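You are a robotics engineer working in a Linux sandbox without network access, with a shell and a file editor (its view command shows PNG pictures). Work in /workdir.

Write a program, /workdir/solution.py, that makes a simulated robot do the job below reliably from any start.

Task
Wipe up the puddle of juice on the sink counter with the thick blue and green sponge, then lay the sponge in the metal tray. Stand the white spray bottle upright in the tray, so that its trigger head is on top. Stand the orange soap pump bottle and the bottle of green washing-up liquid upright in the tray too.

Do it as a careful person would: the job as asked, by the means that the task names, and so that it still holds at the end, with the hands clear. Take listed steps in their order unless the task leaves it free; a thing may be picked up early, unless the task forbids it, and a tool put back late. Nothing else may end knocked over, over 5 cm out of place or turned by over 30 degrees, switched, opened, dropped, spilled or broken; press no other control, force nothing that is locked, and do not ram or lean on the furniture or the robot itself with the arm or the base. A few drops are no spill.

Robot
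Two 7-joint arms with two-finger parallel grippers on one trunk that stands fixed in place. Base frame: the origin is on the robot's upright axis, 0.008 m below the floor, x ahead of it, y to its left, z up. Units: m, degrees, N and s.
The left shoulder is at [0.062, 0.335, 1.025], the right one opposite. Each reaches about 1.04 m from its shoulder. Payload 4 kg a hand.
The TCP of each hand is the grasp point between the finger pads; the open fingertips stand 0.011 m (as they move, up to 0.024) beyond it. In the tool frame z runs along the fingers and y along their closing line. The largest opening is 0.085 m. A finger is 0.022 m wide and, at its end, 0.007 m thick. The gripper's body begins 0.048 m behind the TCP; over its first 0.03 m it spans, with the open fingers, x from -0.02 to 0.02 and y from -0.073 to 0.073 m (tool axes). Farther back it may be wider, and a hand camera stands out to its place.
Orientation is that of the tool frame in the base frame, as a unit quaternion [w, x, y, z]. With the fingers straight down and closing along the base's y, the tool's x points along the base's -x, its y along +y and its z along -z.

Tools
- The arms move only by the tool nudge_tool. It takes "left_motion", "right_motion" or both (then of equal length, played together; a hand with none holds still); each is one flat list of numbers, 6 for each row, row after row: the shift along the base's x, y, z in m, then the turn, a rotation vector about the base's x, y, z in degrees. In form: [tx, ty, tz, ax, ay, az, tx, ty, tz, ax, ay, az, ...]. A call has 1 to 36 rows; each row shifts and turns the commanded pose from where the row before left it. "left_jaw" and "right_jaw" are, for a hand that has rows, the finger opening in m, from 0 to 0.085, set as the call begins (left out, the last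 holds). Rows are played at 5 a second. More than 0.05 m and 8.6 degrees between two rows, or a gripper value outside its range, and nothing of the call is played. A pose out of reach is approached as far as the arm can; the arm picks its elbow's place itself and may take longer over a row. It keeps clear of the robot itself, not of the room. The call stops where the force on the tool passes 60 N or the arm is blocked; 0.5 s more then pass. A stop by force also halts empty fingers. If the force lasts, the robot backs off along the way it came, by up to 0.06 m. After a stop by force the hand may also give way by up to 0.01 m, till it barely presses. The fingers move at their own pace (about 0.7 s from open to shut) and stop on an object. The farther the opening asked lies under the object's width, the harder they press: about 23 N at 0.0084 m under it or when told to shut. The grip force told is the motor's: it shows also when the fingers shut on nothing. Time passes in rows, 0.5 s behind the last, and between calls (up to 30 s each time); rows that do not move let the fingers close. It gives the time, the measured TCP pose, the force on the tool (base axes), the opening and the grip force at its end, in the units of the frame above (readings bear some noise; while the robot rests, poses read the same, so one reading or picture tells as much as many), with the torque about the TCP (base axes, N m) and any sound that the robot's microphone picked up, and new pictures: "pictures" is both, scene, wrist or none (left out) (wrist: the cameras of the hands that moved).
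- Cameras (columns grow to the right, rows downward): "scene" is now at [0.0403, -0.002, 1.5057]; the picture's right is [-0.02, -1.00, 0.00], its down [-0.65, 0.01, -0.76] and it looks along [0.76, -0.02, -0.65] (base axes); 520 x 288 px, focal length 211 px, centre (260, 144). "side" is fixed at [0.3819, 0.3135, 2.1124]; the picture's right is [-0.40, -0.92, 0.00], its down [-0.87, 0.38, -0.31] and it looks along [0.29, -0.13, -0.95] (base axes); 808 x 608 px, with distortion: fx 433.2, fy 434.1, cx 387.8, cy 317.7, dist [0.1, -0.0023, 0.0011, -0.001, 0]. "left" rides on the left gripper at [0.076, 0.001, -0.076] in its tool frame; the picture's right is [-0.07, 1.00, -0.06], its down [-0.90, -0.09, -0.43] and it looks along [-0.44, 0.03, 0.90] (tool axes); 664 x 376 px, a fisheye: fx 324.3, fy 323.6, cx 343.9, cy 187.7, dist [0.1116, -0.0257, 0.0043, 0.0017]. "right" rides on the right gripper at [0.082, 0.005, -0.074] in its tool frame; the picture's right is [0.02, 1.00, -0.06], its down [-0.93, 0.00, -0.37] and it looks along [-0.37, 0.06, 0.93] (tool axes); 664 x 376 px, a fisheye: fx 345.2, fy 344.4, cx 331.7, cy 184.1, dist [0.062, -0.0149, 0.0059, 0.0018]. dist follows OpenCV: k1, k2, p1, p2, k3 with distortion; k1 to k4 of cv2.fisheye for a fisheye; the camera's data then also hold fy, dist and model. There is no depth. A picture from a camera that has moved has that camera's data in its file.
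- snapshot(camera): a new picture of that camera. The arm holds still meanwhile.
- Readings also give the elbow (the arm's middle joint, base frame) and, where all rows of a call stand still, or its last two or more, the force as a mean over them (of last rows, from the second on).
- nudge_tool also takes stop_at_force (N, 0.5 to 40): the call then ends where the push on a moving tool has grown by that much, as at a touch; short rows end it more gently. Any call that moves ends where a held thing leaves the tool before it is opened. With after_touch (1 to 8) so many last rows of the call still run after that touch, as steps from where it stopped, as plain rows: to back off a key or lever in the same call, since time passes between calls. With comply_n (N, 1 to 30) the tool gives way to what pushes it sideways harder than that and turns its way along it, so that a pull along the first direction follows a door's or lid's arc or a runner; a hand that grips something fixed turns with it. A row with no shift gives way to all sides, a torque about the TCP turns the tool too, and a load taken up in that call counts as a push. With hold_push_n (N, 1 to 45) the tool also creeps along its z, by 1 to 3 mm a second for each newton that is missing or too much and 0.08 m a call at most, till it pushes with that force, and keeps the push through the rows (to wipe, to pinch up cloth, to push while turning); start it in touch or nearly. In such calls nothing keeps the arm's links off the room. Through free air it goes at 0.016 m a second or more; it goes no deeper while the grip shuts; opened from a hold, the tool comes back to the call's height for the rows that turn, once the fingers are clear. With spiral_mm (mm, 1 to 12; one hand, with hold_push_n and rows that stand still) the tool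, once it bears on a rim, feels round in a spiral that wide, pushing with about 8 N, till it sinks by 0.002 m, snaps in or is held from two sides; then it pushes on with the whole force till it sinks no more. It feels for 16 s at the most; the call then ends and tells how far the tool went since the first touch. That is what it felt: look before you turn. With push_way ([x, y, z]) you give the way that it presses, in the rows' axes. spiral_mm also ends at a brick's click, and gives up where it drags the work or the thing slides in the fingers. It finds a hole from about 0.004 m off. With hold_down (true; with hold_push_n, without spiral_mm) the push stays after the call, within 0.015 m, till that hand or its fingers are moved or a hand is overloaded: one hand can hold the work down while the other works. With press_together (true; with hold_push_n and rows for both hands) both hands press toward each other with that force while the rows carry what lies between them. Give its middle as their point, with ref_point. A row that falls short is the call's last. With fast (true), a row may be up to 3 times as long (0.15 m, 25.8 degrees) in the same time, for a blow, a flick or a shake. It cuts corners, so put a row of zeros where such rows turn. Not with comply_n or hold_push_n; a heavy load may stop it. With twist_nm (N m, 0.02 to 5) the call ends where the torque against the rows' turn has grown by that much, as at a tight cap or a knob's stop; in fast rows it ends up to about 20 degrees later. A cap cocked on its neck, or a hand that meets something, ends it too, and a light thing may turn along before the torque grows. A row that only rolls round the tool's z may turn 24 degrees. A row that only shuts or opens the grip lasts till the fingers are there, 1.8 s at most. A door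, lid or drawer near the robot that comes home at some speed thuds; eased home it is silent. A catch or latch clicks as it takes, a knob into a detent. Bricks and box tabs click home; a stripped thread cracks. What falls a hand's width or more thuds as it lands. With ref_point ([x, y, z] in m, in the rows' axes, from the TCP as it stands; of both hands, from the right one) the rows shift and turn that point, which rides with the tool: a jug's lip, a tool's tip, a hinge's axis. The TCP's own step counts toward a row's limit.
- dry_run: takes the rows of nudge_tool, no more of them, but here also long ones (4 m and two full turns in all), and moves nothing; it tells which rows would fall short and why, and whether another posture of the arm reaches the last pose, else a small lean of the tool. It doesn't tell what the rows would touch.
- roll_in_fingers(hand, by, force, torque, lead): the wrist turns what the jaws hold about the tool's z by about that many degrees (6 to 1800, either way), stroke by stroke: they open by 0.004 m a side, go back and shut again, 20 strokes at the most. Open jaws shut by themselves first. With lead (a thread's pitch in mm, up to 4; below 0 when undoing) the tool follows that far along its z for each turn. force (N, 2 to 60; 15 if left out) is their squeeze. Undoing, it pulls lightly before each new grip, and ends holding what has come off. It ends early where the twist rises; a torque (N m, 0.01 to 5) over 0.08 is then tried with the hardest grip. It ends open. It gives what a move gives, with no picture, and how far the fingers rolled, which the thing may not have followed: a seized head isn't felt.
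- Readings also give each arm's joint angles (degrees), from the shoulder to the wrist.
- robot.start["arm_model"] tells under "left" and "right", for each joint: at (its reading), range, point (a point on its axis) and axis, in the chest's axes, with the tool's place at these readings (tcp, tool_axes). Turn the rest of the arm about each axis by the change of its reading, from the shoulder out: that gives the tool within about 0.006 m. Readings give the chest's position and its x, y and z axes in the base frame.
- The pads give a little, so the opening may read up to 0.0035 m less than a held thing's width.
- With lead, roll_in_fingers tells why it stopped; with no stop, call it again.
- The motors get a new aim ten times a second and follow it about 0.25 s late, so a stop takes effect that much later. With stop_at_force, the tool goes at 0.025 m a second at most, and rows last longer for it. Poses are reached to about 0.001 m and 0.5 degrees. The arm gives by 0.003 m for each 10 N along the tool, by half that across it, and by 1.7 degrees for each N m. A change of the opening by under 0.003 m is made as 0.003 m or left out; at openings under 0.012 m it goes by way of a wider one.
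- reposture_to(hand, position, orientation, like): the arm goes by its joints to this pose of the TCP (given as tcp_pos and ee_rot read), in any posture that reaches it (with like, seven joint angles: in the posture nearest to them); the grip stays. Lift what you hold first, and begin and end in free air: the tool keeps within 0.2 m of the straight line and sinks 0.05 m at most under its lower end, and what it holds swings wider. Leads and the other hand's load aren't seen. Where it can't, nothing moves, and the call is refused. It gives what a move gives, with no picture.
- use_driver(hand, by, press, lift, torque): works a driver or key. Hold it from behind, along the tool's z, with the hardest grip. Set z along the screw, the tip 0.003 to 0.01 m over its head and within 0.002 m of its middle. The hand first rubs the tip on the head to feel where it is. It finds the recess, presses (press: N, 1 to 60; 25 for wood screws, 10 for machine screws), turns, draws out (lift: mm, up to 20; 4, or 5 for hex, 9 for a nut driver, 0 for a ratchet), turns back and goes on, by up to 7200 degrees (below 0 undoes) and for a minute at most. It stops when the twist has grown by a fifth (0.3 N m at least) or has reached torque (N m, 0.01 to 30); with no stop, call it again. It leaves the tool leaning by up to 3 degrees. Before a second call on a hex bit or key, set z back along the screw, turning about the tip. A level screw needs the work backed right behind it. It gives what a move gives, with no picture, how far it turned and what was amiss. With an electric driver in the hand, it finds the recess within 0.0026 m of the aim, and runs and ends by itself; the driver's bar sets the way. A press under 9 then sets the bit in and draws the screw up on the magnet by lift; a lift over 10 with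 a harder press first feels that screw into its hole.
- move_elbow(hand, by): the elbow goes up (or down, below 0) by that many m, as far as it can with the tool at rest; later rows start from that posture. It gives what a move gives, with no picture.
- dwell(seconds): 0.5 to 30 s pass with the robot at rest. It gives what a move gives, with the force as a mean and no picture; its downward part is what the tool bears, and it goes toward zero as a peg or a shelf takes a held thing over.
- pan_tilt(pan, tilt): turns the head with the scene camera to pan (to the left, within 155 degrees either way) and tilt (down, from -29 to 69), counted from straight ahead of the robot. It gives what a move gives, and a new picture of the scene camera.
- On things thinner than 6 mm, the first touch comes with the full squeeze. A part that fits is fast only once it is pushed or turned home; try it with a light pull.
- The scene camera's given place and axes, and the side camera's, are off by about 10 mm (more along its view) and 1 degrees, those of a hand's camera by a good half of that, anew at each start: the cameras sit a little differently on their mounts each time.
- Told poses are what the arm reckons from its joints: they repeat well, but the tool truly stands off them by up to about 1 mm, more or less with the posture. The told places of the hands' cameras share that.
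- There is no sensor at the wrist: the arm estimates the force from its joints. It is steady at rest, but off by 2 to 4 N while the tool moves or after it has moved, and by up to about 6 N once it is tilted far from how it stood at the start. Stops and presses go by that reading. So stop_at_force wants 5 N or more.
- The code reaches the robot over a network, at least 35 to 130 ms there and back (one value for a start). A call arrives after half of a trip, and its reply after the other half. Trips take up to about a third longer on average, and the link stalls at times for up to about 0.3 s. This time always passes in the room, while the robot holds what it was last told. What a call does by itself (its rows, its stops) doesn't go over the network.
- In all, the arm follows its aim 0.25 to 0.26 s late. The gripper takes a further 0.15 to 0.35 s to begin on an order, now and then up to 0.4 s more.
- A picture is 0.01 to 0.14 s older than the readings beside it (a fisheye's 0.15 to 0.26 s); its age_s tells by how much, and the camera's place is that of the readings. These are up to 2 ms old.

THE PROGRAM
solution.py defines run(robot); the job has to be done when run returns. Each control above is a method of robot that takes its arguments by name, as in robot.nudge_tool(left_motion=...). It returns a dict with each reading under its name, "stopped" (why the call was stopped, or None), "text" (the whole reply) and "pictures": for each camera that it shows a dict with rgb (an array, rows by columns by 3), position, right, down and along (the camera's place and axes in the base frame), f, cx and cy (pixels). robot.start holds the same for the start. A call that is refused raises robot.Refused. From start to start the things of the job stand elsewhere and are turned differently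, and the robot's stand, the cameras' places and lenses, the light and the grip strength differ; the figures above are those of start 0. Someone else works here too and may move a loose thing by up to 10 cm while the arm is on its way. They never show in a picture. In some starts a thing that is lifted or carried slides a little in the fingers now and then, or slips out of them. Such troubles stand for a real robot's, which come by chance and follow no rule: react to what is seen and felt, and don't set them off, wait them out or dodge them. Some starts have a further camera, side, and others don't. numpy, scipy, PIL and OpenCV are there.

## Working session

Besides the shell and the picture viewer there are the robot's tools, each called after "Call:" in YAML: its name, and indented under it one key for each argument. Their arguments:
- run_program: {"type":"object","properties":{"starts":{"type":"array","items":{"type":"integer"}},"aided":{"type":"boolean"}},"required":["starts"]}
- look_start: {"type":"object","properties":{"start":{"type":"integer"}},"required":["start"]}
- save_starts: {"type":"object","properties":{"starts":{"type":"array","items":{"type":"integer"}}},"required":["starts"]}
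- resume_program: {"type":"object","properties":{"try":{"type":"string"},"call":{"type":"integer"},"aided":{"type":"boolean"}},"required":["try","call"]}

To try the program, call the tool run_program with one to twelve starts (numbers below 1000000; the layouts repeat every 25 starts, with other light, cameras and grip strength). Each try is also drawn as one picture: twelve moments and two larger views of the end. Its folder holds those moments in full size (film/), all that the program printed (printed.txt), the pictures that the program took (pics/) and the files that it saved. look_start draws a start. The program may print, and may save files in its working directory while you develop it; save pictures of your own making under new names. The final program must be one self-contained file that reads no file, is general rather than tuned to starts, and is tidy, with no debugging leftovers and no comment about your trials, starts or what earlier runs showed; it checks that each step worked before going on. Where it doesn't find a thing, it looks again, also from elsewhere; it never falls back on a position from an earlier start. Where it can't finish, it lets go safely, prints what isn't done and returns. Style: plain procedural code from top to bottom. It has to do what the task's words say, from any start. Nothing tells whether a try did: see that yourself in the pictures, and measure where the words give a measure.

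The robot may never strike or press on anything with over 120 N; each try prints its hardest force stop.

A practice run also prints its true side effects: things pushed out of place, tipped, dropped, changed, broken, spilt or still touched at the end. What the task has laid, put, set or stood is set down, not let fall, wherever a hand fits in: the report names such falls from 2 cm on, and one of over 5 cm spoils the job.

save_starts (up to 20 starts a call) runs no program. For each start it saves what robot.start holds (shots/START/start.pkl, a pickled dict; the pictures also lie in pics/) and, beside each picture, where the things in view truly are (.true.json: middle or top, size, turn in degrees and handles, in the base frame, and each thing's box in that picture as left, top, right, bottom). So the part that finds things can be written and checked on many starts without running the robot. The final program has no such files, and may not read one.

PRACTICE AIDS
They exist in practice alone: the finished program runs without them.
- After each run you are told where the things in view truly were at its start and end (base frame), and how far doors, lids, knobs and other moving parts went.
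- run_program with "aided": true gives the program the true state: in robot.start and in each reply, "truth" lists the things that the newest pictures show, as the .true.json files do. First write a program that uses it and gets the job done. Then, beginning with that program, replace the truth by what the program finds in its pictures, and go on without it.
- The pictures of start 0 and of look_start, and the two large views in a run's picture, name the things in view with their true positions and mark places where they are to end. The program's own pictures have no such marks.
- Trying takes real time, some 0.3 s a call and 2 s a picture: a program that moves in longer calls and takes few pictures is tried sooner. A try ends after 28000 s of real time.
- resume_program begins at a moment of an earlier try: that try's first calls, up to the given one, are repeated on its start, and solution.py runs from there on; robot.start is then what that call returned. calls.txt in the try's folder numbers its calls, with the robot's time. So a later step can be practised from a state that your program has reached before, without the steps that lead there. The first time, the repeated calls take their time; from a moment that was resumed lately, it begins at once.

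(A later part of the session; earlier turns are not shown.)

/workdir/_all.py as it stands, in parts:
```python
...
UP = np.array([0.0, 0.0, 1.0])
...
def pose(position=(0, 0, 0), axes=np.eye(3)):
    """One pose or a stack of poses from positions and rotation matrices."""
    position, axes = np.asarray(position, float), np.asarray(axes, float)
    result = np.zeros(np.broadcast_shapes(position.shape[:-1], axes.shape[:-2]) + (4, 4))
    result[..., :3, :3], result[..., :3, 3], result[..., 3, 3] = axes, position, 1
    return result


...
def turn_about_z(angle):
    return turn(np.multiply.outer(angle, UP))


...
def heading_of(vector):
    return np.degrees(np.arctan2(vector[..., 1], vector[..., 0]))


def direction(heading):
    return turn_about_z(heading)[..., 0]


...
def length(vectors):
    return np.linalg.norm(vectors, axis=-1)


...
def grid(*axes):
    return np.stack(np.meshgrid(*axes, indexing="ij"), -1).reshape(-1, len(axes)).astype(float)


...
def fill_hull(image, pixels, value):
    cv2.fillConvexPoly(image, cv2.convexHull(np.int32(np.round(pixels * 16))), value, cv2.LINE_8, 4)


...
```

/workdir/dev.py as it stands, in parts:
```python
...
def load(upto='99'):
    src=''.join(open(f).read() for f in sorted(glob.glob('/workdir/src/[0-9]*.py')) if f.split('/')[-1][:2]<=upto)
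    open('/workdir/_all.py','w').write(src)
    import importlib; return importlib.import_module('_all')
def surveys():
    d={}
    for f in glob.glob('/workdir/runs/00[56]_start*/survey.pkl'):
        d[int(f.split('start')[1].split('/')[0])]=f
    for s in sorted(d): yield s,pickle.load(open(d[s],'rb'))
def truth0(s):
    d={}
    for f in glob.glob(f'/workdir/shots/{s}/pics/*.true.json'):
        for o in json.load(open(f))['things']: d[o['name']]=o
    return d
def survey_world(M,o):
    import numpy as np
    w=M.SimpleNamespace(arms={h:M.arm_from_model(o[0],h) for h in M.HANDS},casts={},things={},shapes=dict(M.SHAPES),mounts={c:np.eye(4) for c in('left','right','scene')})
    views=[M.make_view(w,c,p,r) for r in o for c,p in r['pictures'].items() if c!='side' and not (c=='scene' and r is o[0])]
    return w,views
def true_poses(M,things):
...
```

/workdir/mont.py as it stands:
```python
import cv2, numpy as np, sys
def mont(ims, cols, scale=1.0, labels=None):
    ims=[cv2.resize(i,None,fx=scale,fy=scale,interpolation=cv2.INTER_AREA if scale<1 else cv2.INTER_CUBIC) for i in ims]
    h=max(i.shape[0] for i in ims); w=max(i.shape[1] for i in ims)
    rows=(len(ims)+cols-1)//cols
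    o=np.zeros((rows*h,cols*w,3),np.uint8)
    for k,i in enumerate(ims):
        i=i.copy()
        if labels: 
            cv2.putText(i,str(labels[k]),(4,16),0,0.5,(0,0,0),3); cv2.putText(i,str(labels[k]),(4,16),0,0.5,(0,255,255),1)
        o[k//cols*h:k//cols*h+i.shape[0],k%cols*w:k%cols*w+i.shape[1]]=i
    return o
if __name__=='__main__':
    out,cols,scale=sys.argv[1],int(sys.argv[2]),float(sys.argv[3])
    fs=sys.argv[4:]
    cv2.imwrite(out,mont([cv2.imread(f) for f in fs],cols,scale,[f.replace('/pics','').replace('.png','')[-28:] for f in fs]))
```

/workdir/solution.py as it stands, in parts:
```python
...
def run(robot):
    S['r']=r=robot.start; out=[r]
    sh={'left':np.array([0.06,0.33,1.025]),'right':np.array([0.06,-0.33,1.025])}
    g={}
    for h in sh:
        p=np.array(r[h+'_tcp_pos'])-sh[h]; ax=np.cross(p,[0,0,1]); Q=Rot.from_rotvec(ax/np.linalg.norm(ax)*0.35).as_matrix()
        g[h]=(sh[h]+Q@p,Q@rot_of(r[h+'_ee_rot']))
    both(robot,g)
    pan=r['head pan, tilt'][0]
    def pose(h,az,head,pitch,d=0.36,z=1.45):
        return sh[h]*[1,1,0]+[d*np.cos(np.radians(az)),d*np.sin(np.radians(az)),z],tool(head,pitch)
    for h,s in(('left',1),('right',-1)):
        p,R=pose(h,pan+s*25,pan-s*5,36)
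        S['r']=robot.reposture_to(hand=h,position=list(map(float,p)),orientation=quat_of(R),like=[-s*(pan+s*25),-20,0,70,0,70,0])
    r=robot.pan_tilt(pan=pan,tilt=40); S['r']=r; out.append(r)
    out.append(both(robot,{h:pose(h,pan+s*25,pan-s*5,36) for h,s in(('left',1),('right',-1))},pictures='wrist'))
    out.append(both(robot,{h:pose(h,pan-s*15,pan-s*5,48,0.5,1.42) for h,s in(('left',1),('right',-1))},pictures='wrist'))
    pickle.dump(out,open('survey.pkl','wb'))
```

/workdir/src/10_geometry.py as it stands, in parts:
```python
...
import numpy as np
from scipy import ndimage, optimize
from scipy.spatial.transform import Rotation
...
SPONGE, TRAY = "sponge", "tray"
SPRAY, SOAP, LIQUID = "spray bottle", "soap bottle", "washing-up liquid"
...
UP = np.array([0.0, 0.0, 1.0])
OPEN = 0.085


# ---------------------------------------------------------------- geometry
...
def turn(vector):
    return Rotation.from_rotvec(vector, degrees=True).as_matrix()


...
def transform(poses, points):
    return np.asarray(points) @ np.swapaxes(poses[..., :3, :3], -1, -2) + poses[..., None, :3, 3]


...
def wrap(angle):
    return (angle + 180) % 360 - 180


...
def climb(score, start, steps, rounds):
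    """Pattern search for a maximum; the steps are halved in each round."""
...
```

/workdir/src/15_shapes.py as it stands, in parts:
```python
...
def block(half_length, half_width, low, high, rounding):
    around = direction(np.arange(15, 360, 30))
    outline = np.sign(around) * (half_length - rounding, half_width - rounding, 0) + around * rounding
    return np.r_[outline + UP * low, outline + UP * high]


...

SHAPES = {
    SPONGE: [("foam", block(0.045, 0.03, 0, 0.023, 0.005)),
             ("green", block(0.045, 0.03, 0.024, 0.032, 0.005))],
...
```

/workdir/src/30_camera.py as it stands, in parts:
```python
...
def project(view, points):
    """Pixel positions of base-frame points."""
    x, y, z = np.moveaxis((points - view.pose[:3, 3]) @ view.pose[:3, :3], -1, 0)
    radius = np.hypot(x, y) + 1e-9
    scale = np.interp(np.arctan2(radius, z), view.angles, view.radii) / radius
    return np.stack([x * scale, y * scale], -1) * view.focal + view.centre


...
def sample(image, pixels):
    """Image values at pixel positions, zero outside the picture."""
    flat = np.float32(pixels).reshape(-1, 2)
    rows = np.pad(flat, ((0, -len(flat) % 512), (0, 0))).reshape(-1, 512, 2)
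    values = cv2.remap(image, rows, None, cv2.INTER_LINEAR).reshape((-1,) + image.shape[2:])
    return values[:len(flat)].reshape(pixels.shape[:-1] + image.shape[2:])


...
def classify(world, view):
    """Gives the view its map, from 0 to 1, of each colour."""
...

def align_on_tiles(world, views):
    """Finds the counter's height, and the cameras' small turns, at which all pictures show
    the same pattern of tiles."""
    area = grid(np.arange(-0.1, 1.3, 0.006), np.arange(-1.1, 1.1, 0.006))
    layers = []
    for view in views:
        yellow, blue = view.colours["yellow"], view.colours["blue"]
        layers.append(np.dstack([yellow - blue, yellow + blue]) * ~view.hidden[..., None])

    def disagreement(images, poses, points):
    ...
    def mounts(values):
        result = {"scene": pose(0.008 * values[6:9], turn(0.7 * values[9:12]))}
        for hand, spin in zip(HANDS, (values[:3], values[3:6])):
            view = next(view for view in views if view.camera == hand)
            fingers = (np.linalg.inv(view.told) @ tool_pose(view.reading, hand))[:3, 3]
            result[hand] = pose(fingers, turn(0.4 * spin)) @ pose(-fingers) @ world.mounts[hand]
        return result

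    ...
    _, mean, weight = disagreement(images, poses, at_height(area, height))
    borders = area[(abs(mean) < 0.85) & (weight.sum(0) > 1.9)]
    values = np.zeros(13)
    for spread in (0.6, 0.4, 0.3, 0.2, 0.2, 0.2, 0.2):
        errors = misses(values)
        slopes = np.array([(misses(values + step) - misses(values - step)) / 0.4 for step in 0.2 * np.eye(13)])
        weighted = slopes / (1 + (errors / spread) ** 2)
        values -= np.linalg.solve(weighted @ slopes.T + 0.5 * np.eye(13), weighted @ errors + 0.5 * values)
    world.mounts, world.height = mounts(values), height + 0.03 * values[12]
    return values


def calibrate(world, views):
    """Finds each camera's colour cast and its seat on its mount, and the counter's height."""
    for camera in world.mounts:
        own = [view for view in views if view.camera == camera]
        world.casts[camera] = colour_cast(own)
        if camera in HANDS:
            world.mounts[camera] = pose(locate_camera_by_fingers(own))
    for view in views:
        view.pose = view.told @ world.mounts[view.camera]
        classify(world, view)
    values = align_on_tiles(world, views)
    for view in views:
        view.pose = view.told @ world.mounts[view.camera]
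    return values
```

View /workdir/v/s5.png

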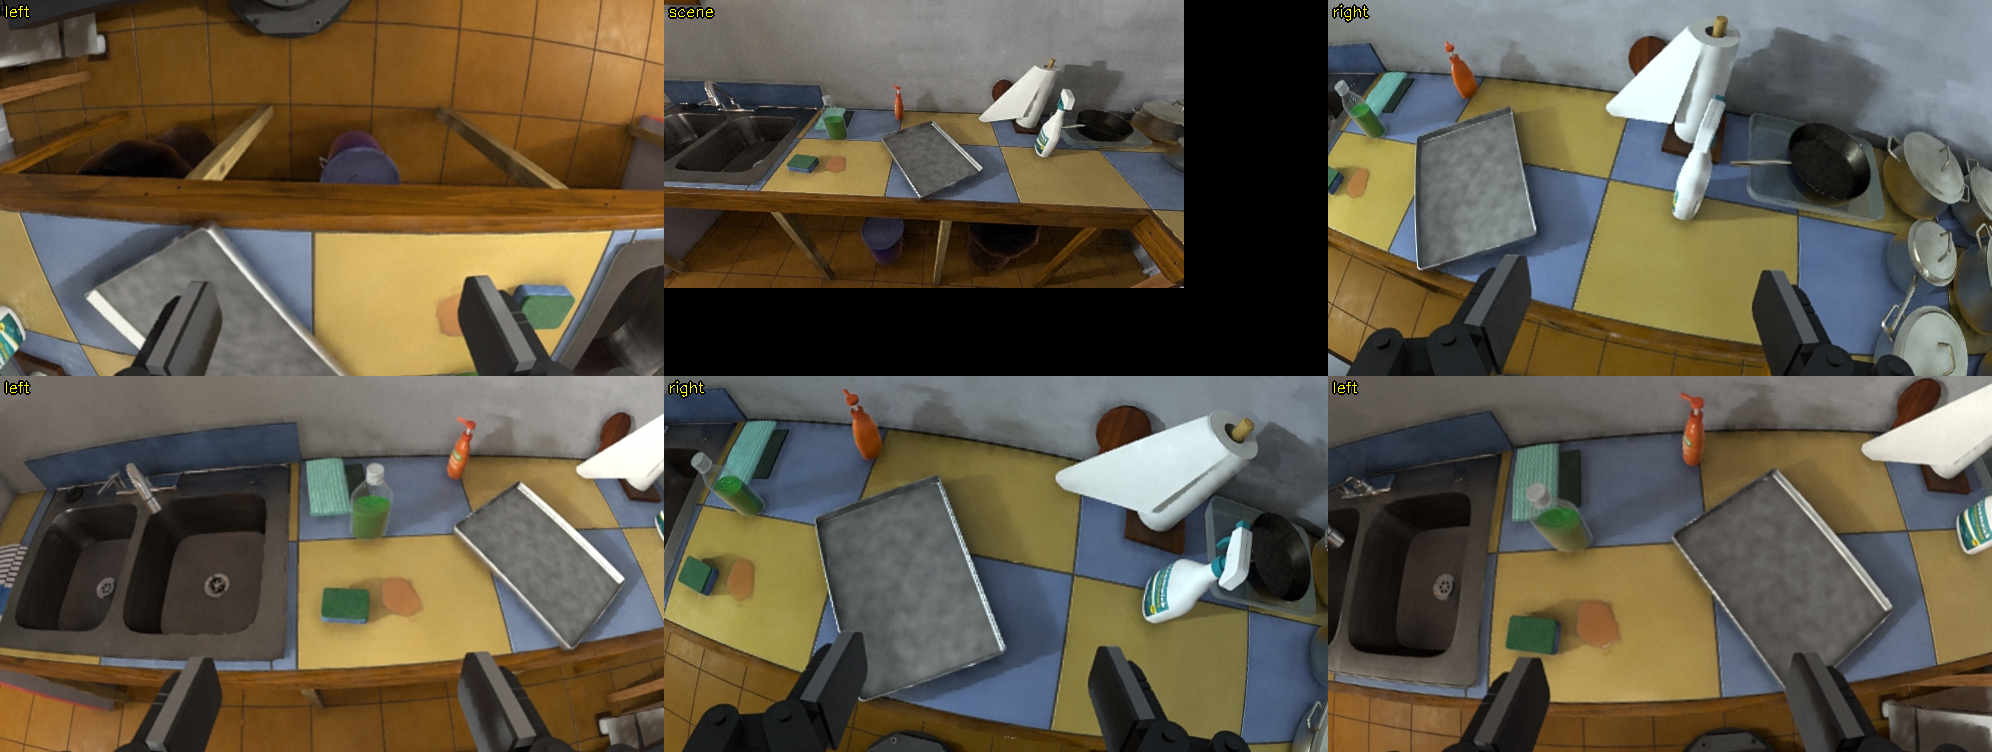

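```bash
cd /workdir && python3 - <<'EOF'
import re
s=open('src/30_camera.py').read()
s=s.replace("    world.mounts, world.height = mounts(values), height + 0.03 * values[12]\n    return values\n","    world.mounts, world.height = mounts(values), height + 0.03 * values[12]\n")
s=s.replace("    values = align_on_tiles(world, views)\n","    align_on_tiles(world, views)\n").replace("world.mounts[view.camera]\n    return values\n","world.mounts[view.camera]\n")
open('src/30_camera.py','w').write(s)
EOF
cat > src/35_counter.py <<'EOF'


# ---------------------------------------------------------------- the counter

def mosaic(views, colour, points):
    """The mean share of a colour at these points, and how many pictures show each point."""
    total = count = 0
    for view in views:
        layers = np.float32(np.dstack([view.colours[colour], np.ones(view.hidden.shape)]) * ~view.hidden[..., None])
        values = sample(layers, project(view, points))
        total, count = total + values[..., 0], count + values[..., 1]
    return total / (count + 1e-6), count


def find_counter(world, views):
    """Finds the direction toward the wall, and how far along it the tiles begin and end."""
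    xs, ys = np.arange(-0.1, 1.5, 0.005), np.arange(-1.1, 1.1, 0.005)
    points = grid(xs, ys, [world.height])
    blue, count = mosaic(views, "blue", points)
    tiles = points[(blue > 0.7) & (count > 1.5)]
    bins = np.arange(-1, 2, 0.005)

    def edges(heading):
        profile = np.histogram(tiles @ direction(heading), bins)[0].astype(float)
        return ndimage.gaussian_filter1d(profile, 1.5, order=1)

    def depth(heading):
        return np.ptp(np.percentile(tiles @ direction(heading), [3, 97]))

    rough = min(np.arange(-80, 81, 2), key=depth)
    heading = max(rough + np.arange(-20, 20.1, 0.5), key=lambda angle: np.sum(edges(angle) ** 2))
    world.wallward = direction(heading)
    near, far = np.percentile(tiles @ world.wallward, [3, 97])
    world.front = bins[np.argmax(edges(heading) * (abs(bins[1:] - near) < 0.08))]
    world.back = bins[np.argmin(edges(heading) * (abs(bins[1:] - far) < 0.08))]
EOF
cat >> dev.py <<'EOF'
def calibrated(M,only=None):
    cal=pickle.load(open('/workdir/cal.pkl','rb'))
    for s,o in surveys():
        if only and s not in only: continue
        w,views=survey_world(M,o); w.mounts,w.casts,w.height=cal[s]
        for v in views: v.pose=v.told@w.mounts[v.camera]; M.classify(w,v)
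        yield s,w,views
EOF
cat > t6.py <<'EOF'
from dev import *; M=load(); from _all import *
ims=[]
for s,w,views in calibrated(M):
    t=time.time(); find_counter(w,views)
    print(s,round(heading_of(w.wallward),1),round(w.front,3),round(w.back,3),round(w.back-w.front,3),views[0].reading['head pan, tilt'],round(time.time()-t,2))
    g=grid(np.arange(w.back+0.1,w.back-0.7,-0.003),np.arange(0.95,-0.95,-0.003),[w.height])@turn_about_z(heading_of(w.wallward)).T
    tr=np.array(truth0(s)['sponge']['centre']); a=np.cross(UP,w.wallward); g=g+a*(tr@a-0.55)
    acc=0;W=0
    for vw in views[2:]:
        px=project(vw,g); k=sample(np.float32(~vw.hidden),px)[:,None]/length(g-vw.pose[:3,3])[:,None]**12; acc=acc+k*sample(vw.rgb,px); W=W+k
    im=np.ascontiguousarray((acc/(W+1e-6)).reshape(267,-1,3)[...,::-1].astype(np.uint8))
    for d in(w.front,w.back): r=int((w.back+0.1-d)/0.003); im[r,::4]=(0,0,255)
    cv2.putText(im,str(s),(5,20),0,0.7,(0,255,255),2); ims.append(im)
cv2.imwrite('v/a.png',mont(ims,3,1))
EOF
python3 t6.py
```

```text
0 7.0 0.5 1.215 0.715 [-1.2, 40.4] 0.09Traceback (most recent call last):
  File "/workdir/t6.py", line 12, in <module>
    for d in(w.front,w.back): r=int((w.back+0.1-d)/0.003); im[r,::4]=(0,0,255)
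                                                           ~~^^^^^^^
IndexError: index 271 is out of bounds for axis 0 with size 267
```

View /workdir/v/a.png

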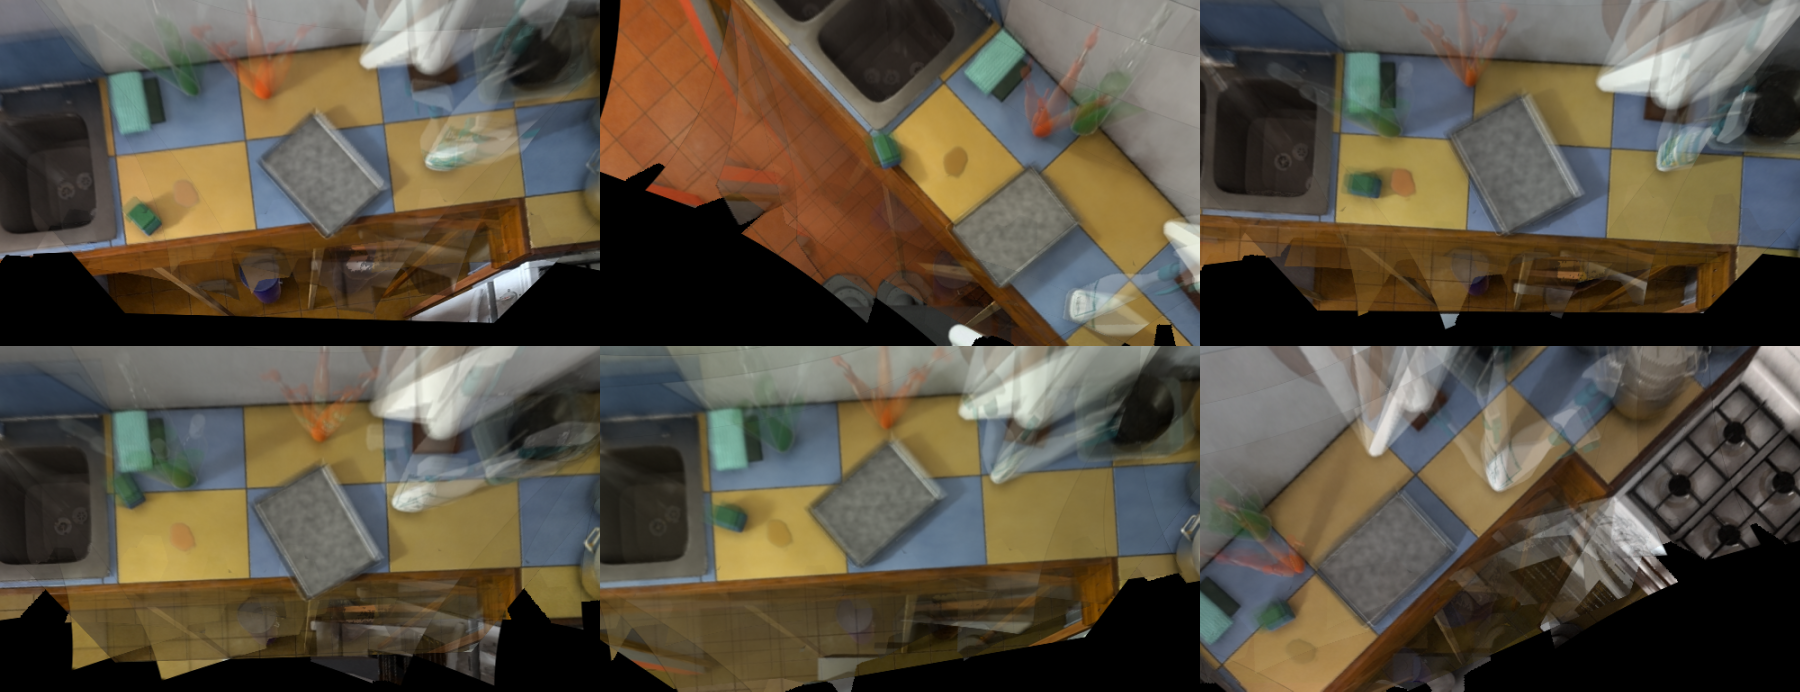

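```bash
cd /workdir && python3 - <<'EOF'
s=open('src/35_counter.py').read()
i=s.index('def find_counter')
s=s[:i]+'''def find_counter(world, views):
    """Finds the direction toward the wall, and how far along it the tiles begin and end.
    The floor may be yellow and the wall blue, so each colour tells only one edge."""
    points = grid(np.arange(-0.1, 1.5, 0.004), np.arange(-1.1, 1.1, 0.004), [world.height])
    points[:, :2] += np.random.default_rng(0).uniform(-0.002, 0.002, (len(points), 2))
    bins, tiles = np.arange(-1, 2, 0.004), {}
    for colour in ("blue", "yellow"):
        share, count = mosaic(views, colour, points)
        tiles[colour] = points[(share > 0.6) & (count > 1.5)]

    def edges(colour, heading):
        profile = np.histogram(tiles[colour] @ direction(heading), bins)[0].astype(float)
        return ndimage.gaussian_filter1d(profile, 2, order=1)

    heading = max(np.arange(-75, 75, 0.5), key=lambda angle: np.sum(edges("blue", angle) ** 2)
                  + np.sum(edges("blue", angle + 90) ** 2))
    heading = min((angle for angle in (heading - 90, heading, heading + 90) if abs(angle) < 90),
                  key=lambda angle: np.std(tiles["blue"] @ direction(angle)))
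    world.wallward = direction(heading)
    near, far = np.percentile(tiles["blue"] @ world.wallward, 5), np.percentile(tiles["yellow"] @ world.wallward, 97)
    world.front = bins[np.argmax(edges("blue", heading) * (abs(bins[1:] - near) < 0.12))]
    world.back = bins[np.argmin(edges("yellow", heading) * (abs(bins[1:] - far) < 0.15))]
'''
open('src/35_counter.py','w').write(s)
EOF
sed -i 's/im\[r,::4\]/im[min(r,266),::4]/' t6.py; python3 t6.py
```

```text
0 7.0 0.504 1.068 0.564 [-1.2, 40.4] 0.35
1 -46.5 0.48 1.048 0.568 [-30.3, 39.8] 0.26
2 -1.5 0.484 1.052 0.568 [-4.8, 39.0] 0.29
3 -3.0 0.468 1.04 0.572 [-3.4, 47.3] 0.26
4 4.0 0.516 1.084 0.568 [-3.8, 38.0] 0.27
5 -3.0 0.48 1.048 0.568 [0.0, 44.5] 0.28
6 -6.5 0.444 1.016 0.572 [-17.7, 37.2] 0.27
7 -0.5 0.496 1.068 0.572 [-7.9, 45.0] 0.29
8 4.5 0.484 1.048 0.564 [10.2, 45.8] 0.26
9 2.5 0.484 1.056 0.572 [1.5, 42.7] 0.25
10 0.5 0.476 1.048 0.572 [-13.7, 39.7] 0.26
11 -42.0 0.508 1.076 0.568 [-40.1, 40.9] 0.26
13 0.0 0.468 1.036 0.568 [3.0, 33.4] 0.27
14 -6.0 0.496 1.068 0.572 [-7.3, 42.4] 0.28
15 -0.5 0.476 1.048 0.572 [-13.0, 43.3] 0.29
16 3.5 0.504 1.076 0.572 [10.1, 38.5] 0.28
18 44.5 0.488 1.056 0.568 [22.7, 38.9] 0.25
19 -5.0 0.492 1.064 0.572 [-11.7, 51.9] 0.29
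```

View /workdir/v/a.png

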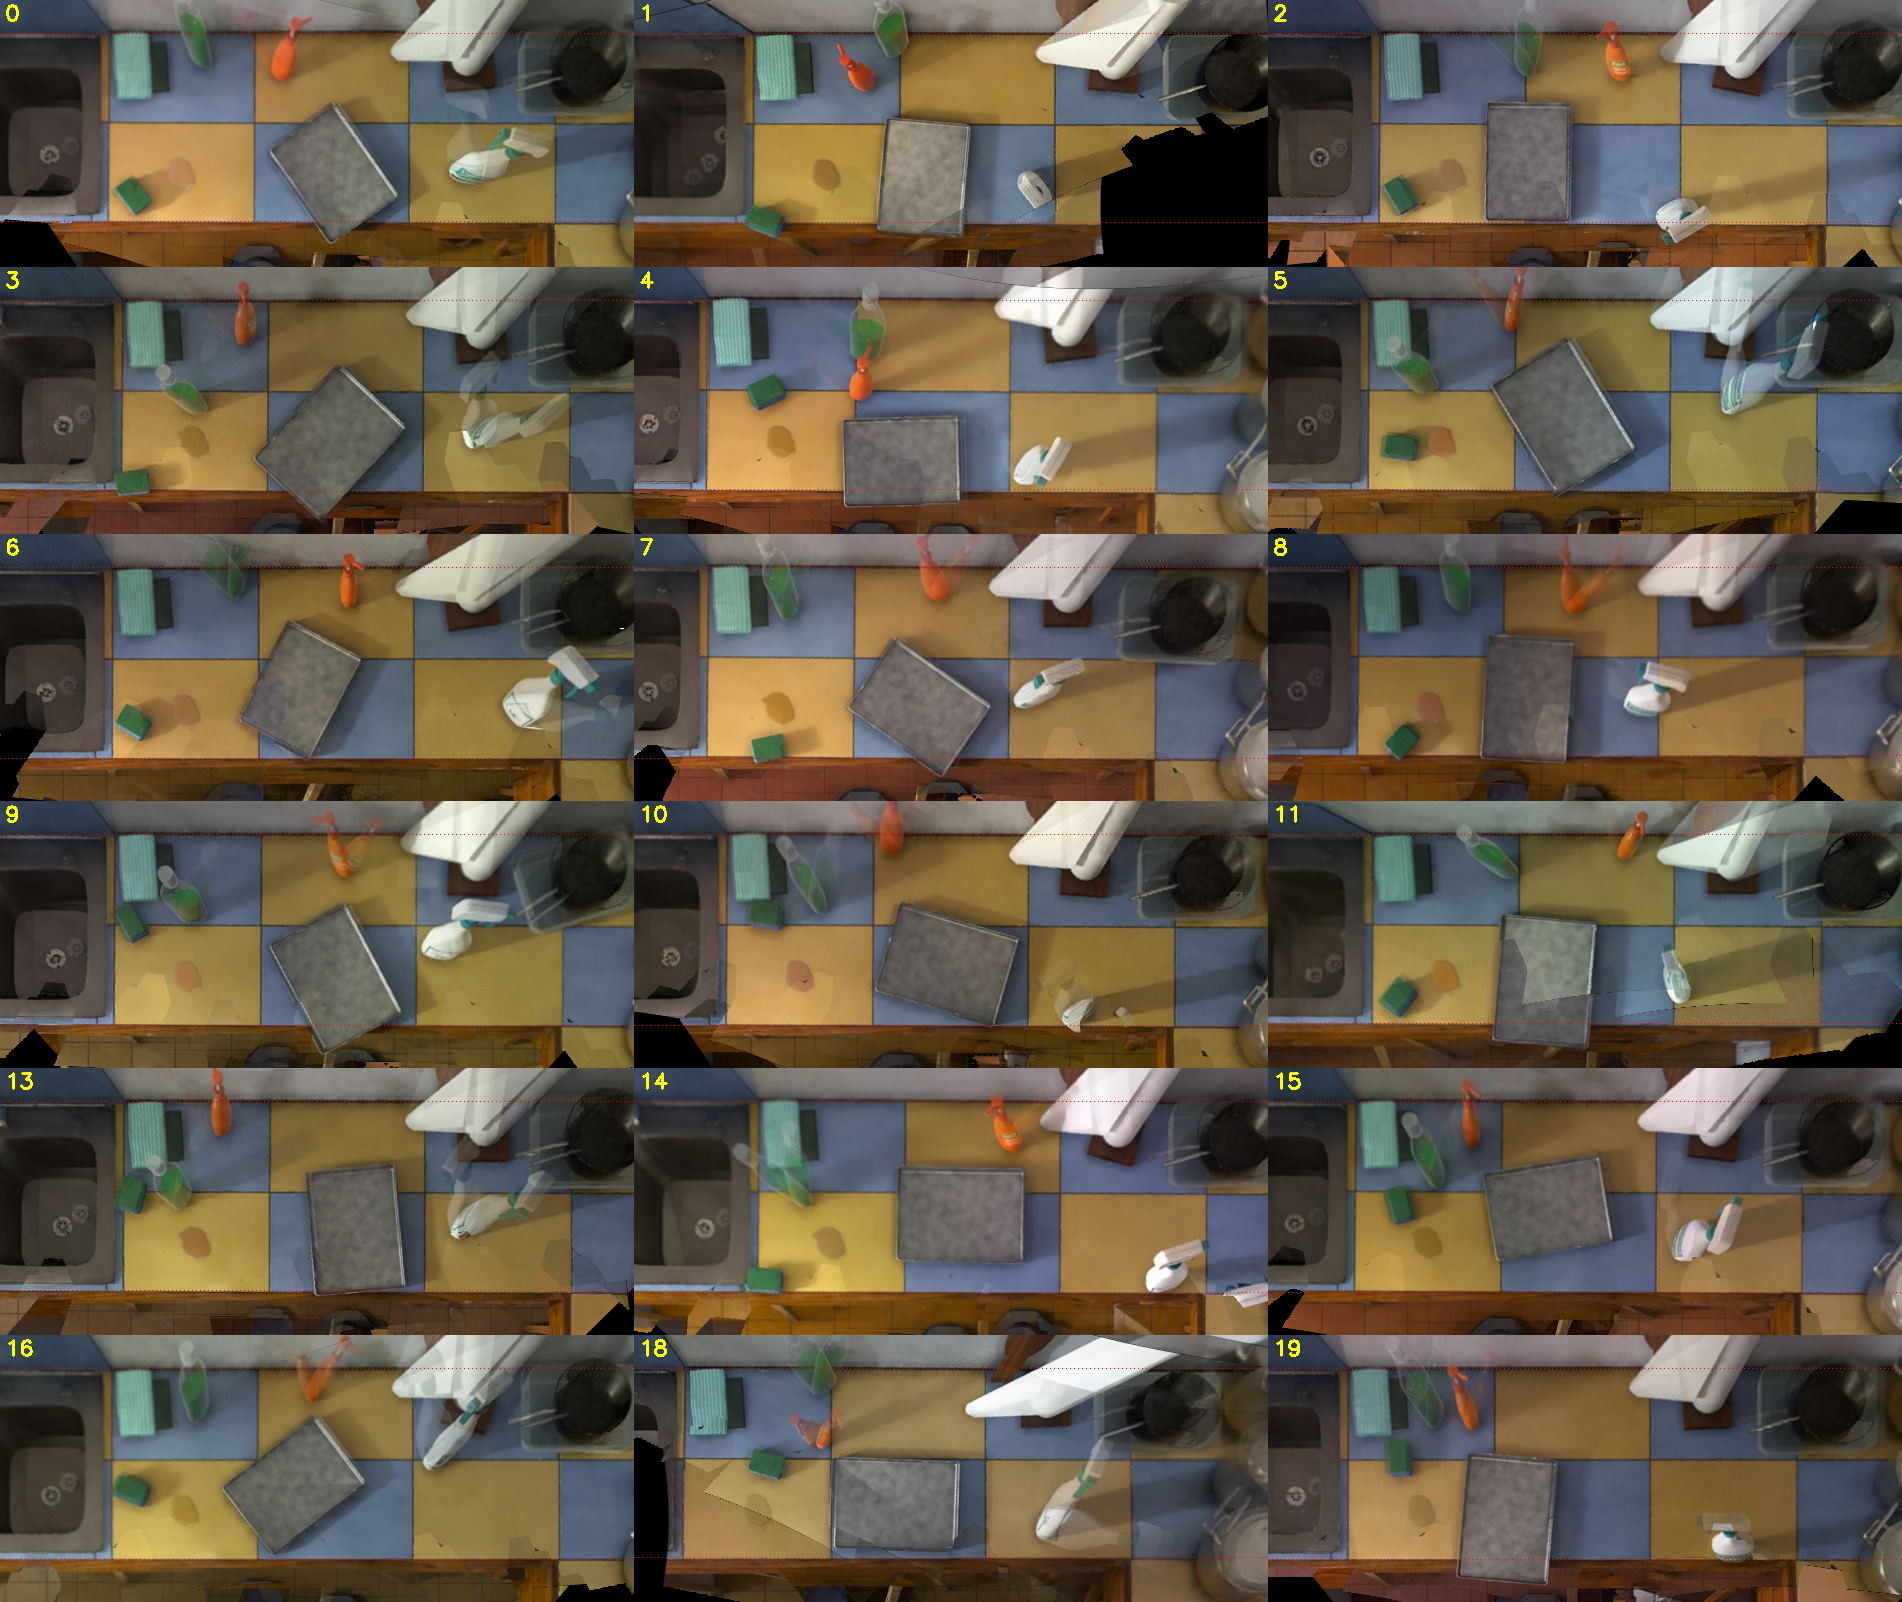

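```bash
cd /workdir && python3 -c "
from dev import *
import collections
for n in ('spray bottle','hand soap bottle','washing-up liquid bottle'):
    print(n,collections.Counter(tuple(truth0(s)[n]['size']) for s in range(20) if n in truth0(s)))
print(set(k for s in range(20) for k in truth0(s)))
"
python3 mont.py v/a.png 3 1 runs/002_start0/pics/{014_right,018_right,021_right,026_left,029_left,033_left,039_left,041_left,042_left}.png
```

```text
spray bottle Counter({(0.111, 0.058, 0.27): 20})
hand soap bottle Counter({(0.066, 0.045, 0.138): 20})
washing-up liquid bottle Counter({(0.088, 0.053, 0.203): 20})
{'baking tray', 'spray bottle', 'hand soap pump', 'washing-up liquid bottle', 'spray bottle trigger', 'sponge', 'hand soap bottle'}[ WARN:0@0.038] global loadsave.cpp:275 findDecoder imread_('runs/002_start0/pics/029_left.png'): can't open/read file: check file path/integrity
[ WARN:0@0.038] global loadsave.cpp:275 findDecoder imread_('runs/002_start0/pics/033_left.png'): can't open/read file: check file path/integrity
[ WARN:0@0.046] global loadsave.cpp:275 findDecoder imread_('runs/002_start0/pics/041_left.png'): can't open/read file: check file path/integrity
Traceback (most recent call last):
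  File "/workdir/mont.py", line 16, in <module>
    cv2.imwrite(out,mont([cv2.imread(f) for f in fs],cols,scale,[f.replace('/pics','').replace('.png','')[-28:] for f in fs]))
                    ~~~~^^^^^^^^^^^^^^^^^^^^^^^^^^^^^^^^^^^^^^^^^^^^^^^^^^^^^^^^^^^^^^^^^^^^^^^^^^^^^^^^^^^^^^^^^^^^^^^^^^^^^
  File "/workdir/mont.py", line 3, in mont
    ims=[cv2.resize(i,None,fx=scale,fy=scale,interpolation=cv2.INTER_AREA if scale<1 else cv2.INTER_CUBIC) for i in ims]
         ~~~~~~~~~~^^^^^^^^^^^^^^^^^^^^^^^^^^^^^^^^^^^^^^^^^^^^^^^^^^^^^^^^^^^^^^^^^^^^^^^^^^^^^^^^^^^^^^^
cv2.error: OpenCV(4.12.0) /io/opencv/modules/imgproc/src/resize.cpp:4208: error: (-215:Assertion failed) !ssize.empty() in function 'resize'
```

View /workdir/v/a.png

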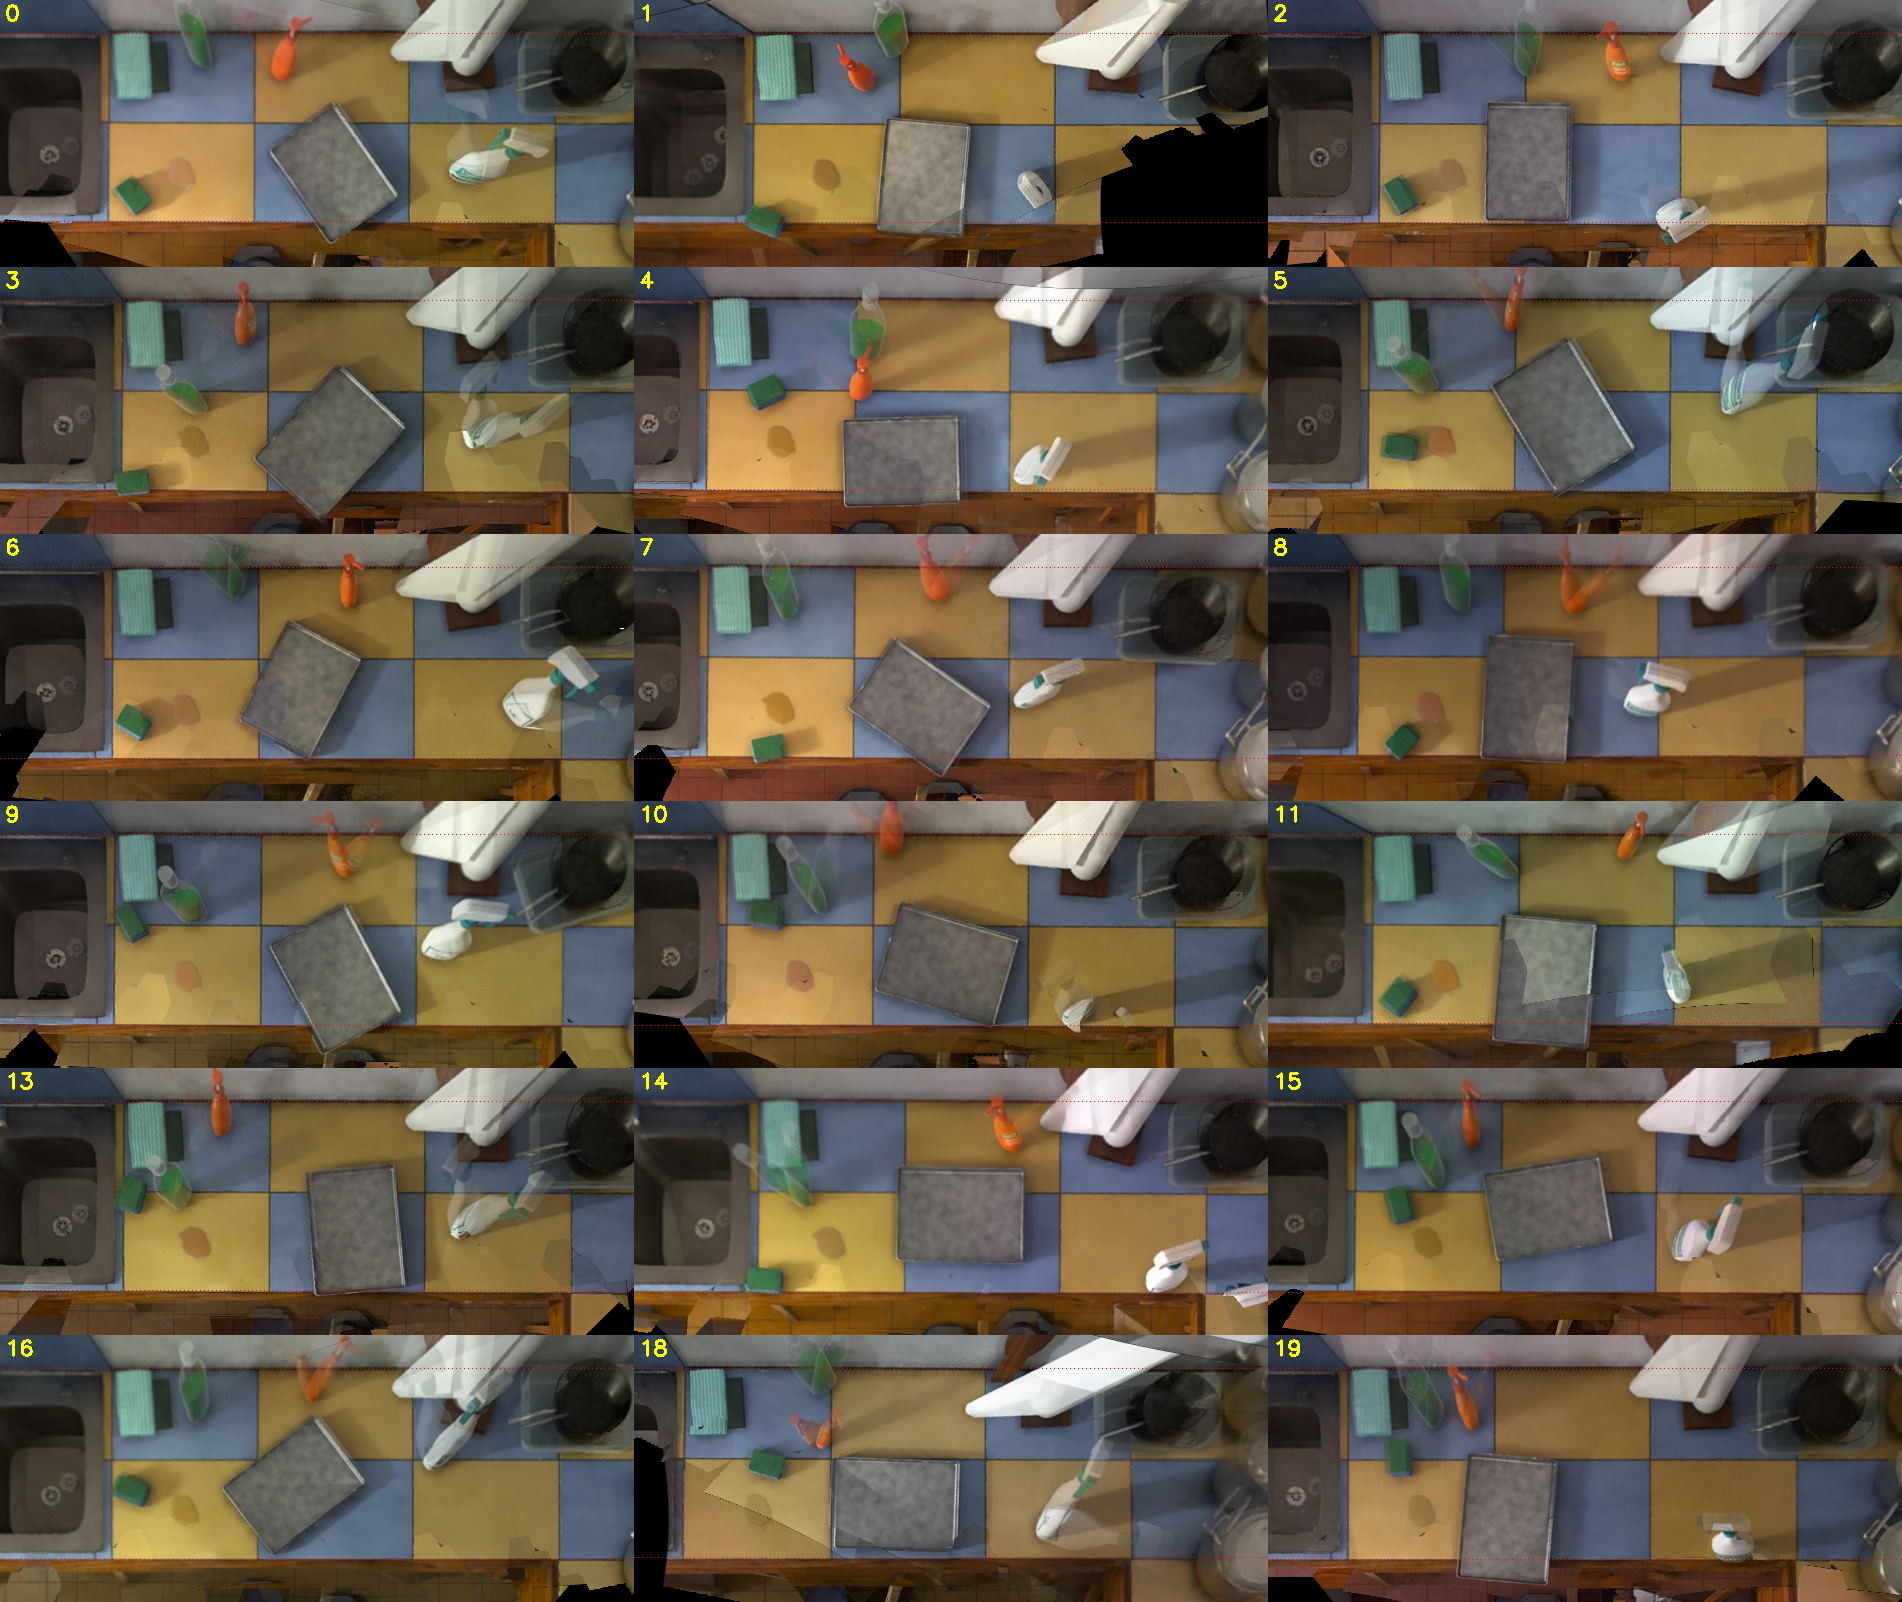

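```bash
cd /workdir && python3 - <<'EOF'
s=open('src/15_shapes.py').read()
s=s.replace('''SHAPES = {
''','''def tray_shape(size):
    return [("clear", block(size / 2, size * 0.361, 0, 0.02, 0.005)),
            ("grey", block(size / 2, size * 0.361, RIM - 0.001, RIM, 0.005))]


SHAPES = {
    TRAY: tray_shape(0.36),
''')
open('src/15_shapes.py','w').write(s)
s=open('src/10_geometry.py').read()
s=s.replace("OPEN = 0.085\n","OPEN = 0.085\nRIM, TRAY_FLOOR = 0.025, 0.004\n").replace("from scipy import ndimage, optimize","from scipy import ndimage")
open('src/10_geometry.py','w').write(s)
EOF
cat > src/40_things.py <<'EOF'


# ---------------------------------------------------------------- finding the things

def corners(shape):
    return np.concatenate([points for _, points in shape])


def paint(view, shape, place):
    """The window of the picture around a shape, the number of the part that shows in each of
    its pixels, and the pixels that a centimetre spans there. None if it is out of sight."""
    points = transform(place, corners(shape))
    pixels, distances = project(view, points), length(points - view.pose[:3, 3])
    span = int(np.clip(0.01 * view.focal[0] / distances.mean(), 2, 12))
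    low = np.maximum(pixels.min(0).astype(int) - span - 2, 0)
    high = np.minimum(pixels.max(0).astype(int) + span + 3, view.hidden.shape[::-1])
    if (high <= low).any():
        return None
    parts = np.zeros((high - low)[::-1], np.uint8)
    ends = np.cumsum([0] + [len(points) for _, points in shape])
    for index in np.argsort(-np.add.reduceat(distances, ends[:-1]) / np.diff(ends)):
        fill_hull(parts, pixels[ends[index]:ends[index + 1]] - low, int(index) + 1)
    return np.s_[low[1]:high[1], low[0]:high[0]], parts, span


def evidence(world, name, view, place=None):
    """For each colour of a thing, how much each pixel speaks for (+1) or against (-1) it.
    Pixels say nothing where the robot or a nearer thing is in the way."""
    shown = ~view.hidden
    for other, other_place in world.things.items():
        nearer = place is None or length(other_place[:3, 3] - view.pose[:3, 3]) < length(place[:3, 3] - view.pose[:3, 3]) + 0.02
        painted = other not in (name, TRAY) and (nearer or name == TRAY) and paint(view, world.shapes[other], other_place)
        if painted:
            shown[painted[0]] &= cv2.dilate(painted[1], np.ones((3, 3), np.uint8)) == 0
    gains = {colour: np.float32((2 * view.colours[colour] - 1) * shown) for colour, _ in world.shapes[name]}
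    return view, gains, np.uint8(shown)


def agreement(evidences, shape, place):
    """The sum of the evidence over the pixels that a shape would cover."""
    total = 0
    for view, gains, _ in evidences:
        painted = paint(view, shape, place)
        for number, (colour, _) in enumerate(shape if painted else [], 1):
            total += gains[colour][painted[0]][painted[1] == number].sum()
    return total


def likeness(evidences, shape, place):
    """Near 1 where the pictures show the shape's colours inside its outline and not around it."""
    sums = {colour: np.zeros(4) for colour, _ in shape if colour not in ("clear", "cap", "foam")}
    for view, gains, shown in evidences:
        painted = paint(view, shape, place)
        if painted:
            window, parts, span = painted
            for colour in sums:
                inside = np.isin(parts, [number for number, part in enumerate(shape, 1) if part[0] == colour])
                around = cv2.dilate(np.uint8(inside), np.ones((2 * span + 1,) * 2, np.uint8)) > parts
                inside, around = inside & (shown[window] > 0), around & (shown[window] > 0)
                values = view.colours[colour][window]
                sums[colour] += np.array([values[inside].sum(), inside.sum(), values[around].sum(), around.sum()]) / span ** 2
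    return np.mean([inner / (area + 2) - 0.7 * outer / (ring + 2) for inner, area, outer, ring in sums.values()])


def resting_poses(world, name, upset):
    """The ways in which a thing can rest on the counter at the origin, before any turn about z."""
    spins = [(0, 0, 0)]
    if upset and name != TRAY:
        spins += [(90, 0, 0), (180 if name == SPONGE else -90, 0, 0)]
    rests = []
    for spin in spins:
        points = corners(world.shapes[name]) @ turn(spin).T
        rests.append(pose((0, -(points[:, 1].min() + points[:, 1].max()) / 2 * any(spin), -points[:, 2].min()), turn(spin)))
    return rests


def rough_places(world, name, views, spots, rest):
    """The few spots and turns at which sample points of the shape best meet their colours."""
    turns = np.arange(0, 180 if name == TRAY else 360, 20)
    scores = np.zeros((len(turns), len(spots)))
    for view in views:
        gains = evidence(world, name, view)[1]
        for colour, points in world.shapes[name]:
            middle = points.mean(0)
            probes = [(middle, 1)]
            if name == TRAY:
                probes = [(middle + scale * (point - middle), weight) for point in points[1:12:3]
                          for scale, weight in ((0.4, 1), (0.85, 1), (1.2, -1))]
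            for probe, weight in probes if colour != "clear" else []:
                offsets = turn_about_z(turns) @ transform(rest, [probe])[0]
                scores += weight * sample(gains[colour], project(view, spots + offsets[:, None]))
    found = []
    for _ in range(8):
        row, column = np.unravel_index(np.argmax(scores), scores.shape)
        found.append([*spots[column, :2], turns[row]])
        scores[:, length(spots - spots[column]) < 0.05] = -np.inf
    return found


def find(world, name, views, around=None, upset=False):
    """The resting pose of a thing that fits the pictures best, and its likeness."""
    spots = grid(np.arange(world.front - 0.04, world.back, 0.012), np.arange(-1.1, 1.1, 0.012), [world.height])
    spots = spots @ turn_about_z(heading_of(world.wallward)).T
    if around is not None:
        spots = spots[length((spots - around)[:, :2]) < (0.35 if upset else 0.16)]
    shape, candidates = world.shapes[name], []

    def placed(values, rest):
        spot = np.array([*values[:2], world.height])
        raised = name != TRAY and TRAY in world.things and depth_in_tray(world, spot) > 0
        return pose(spot + raised * TRAY_FLOOR * UP, turn_about_z(values[2])) @ rest

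    def settle(values, rest, steps, rounds):
        seen = [evidence(world, name, view, placed(values, rest)) for view in views]
        values, score = climb(lambda trial: agreement(seen, shape, placed(trial, rest)), values, steps, rounds)
        return SimpleNamespace(values=values, rest=rest, score=score, likeness=likeness(seen, shape, placed(values, rest)))

    for rest in resting_poses(world, name, upset):
        candidates += [settle(values, rest, (0.01, 0.01, 20), 1) for values in rough_places(world, name, views, spots, rest)]
    best = max(candidates, key=lambda fit: fit.likeness)
    world.dbg = sorted([round(c.likeness, 2) for c in candidates if length(c.values[:2] - best.values[:2]) > 0.08])[-2:]
    best = max((settle(best.values + (0, 0, spin), best.rest, (0.006, 0.006, 20), 2) for spin in (0, 90, 180, 270)),
               key=lambda fit: fit.score)
    best = settle(best.values, best.rest, (0.002, 0.002, 4), 3)
    return placed(best.values, best.rest), best.likeness


def depth_in_tray(world, points):
    """How far points lie inside the tray's rim, seen from above."""
    local = (points - world.things[TRAY][:3, 3]) @ world.things[TRAY][:3, :2]
    return (corners(world.shapes[TRAY]).max(0)[:2] - abs(local)).min(-1)


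def fit_size(world, name, views, make_shape, size):
    """Refines a thing's pose together with the one measure of it that differs from case to case."""
    place = world.things[name]
    seen = [evidence(world, name, view, place) for view in views]

    def moved(values):
        return place @ pose((*values[:2], 0), turn_about_z(values[2]))

    best, _ = climb(lambda values: agreement(seen, make_shape(values[3]), moved(values)),
                    (0, 0, 0, size), (0.004, 0.004, 2, 0.01), 4)
    world.things[name], world.shapes[name] = moved(best), make_shape(best[3])
    return best[3]
EOF
cat > t7.py <<'EOF'
from dev import *; M=load(); from _all import *
res={}
for s,w,views in calibrated(M,list(map(int,sys.argv[1:]))):
    find_counter(w,views); T=true_poses(M,truth0(s)); line=f'{s:2d}'; t=time.time()
    for n in (SOAP,LIQUID,SPRAY,SPONGE,TRAY):
        p,q=find(w,n,views[2:]); w.things[n]=p; ex=''
        if n==LIQUID: ex='%.3f'%fit_size(w,n,views[2:],liquid_shape,0.09)
        if n==TRAY: ex='%+.0f'%(1000*(fit_size(w,n,views[2:],tray_shape,0.36)-truth0(s)['baking tray']['size'][0]))
        p=w.things[n]
        e=(p[:2,3]-T[n][:2,3])*1000; a=wrap(heading_of(p[:3,0])-heading_of(T[n][:3,0]))
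        if n!=SPRAY: a=wrap(2*a)/2
        line+=f' |{n[:4]} {e[0]:+3.0f} {e[1]:+3.0f} {a:+3.0f} {q:.2f}/{w.dbg[-1]:.2f} {ex}'
    print(line,round(time.time()-t),flush=True)
EOF
python3 t7.py
```

```text
Traceback (most recent call last):
  File "/workdir/t7.py", line 12, in <module>
    line+=f' |{n[:4]} {e[0]:+3.0f} {e[1]:+3.0f} {a:+3.0f} {q:.2f}/{w.dbg[-1]:.2f} {ex}'
                                                                   ~~~~~^^^^
IndexError: list index out of range
```

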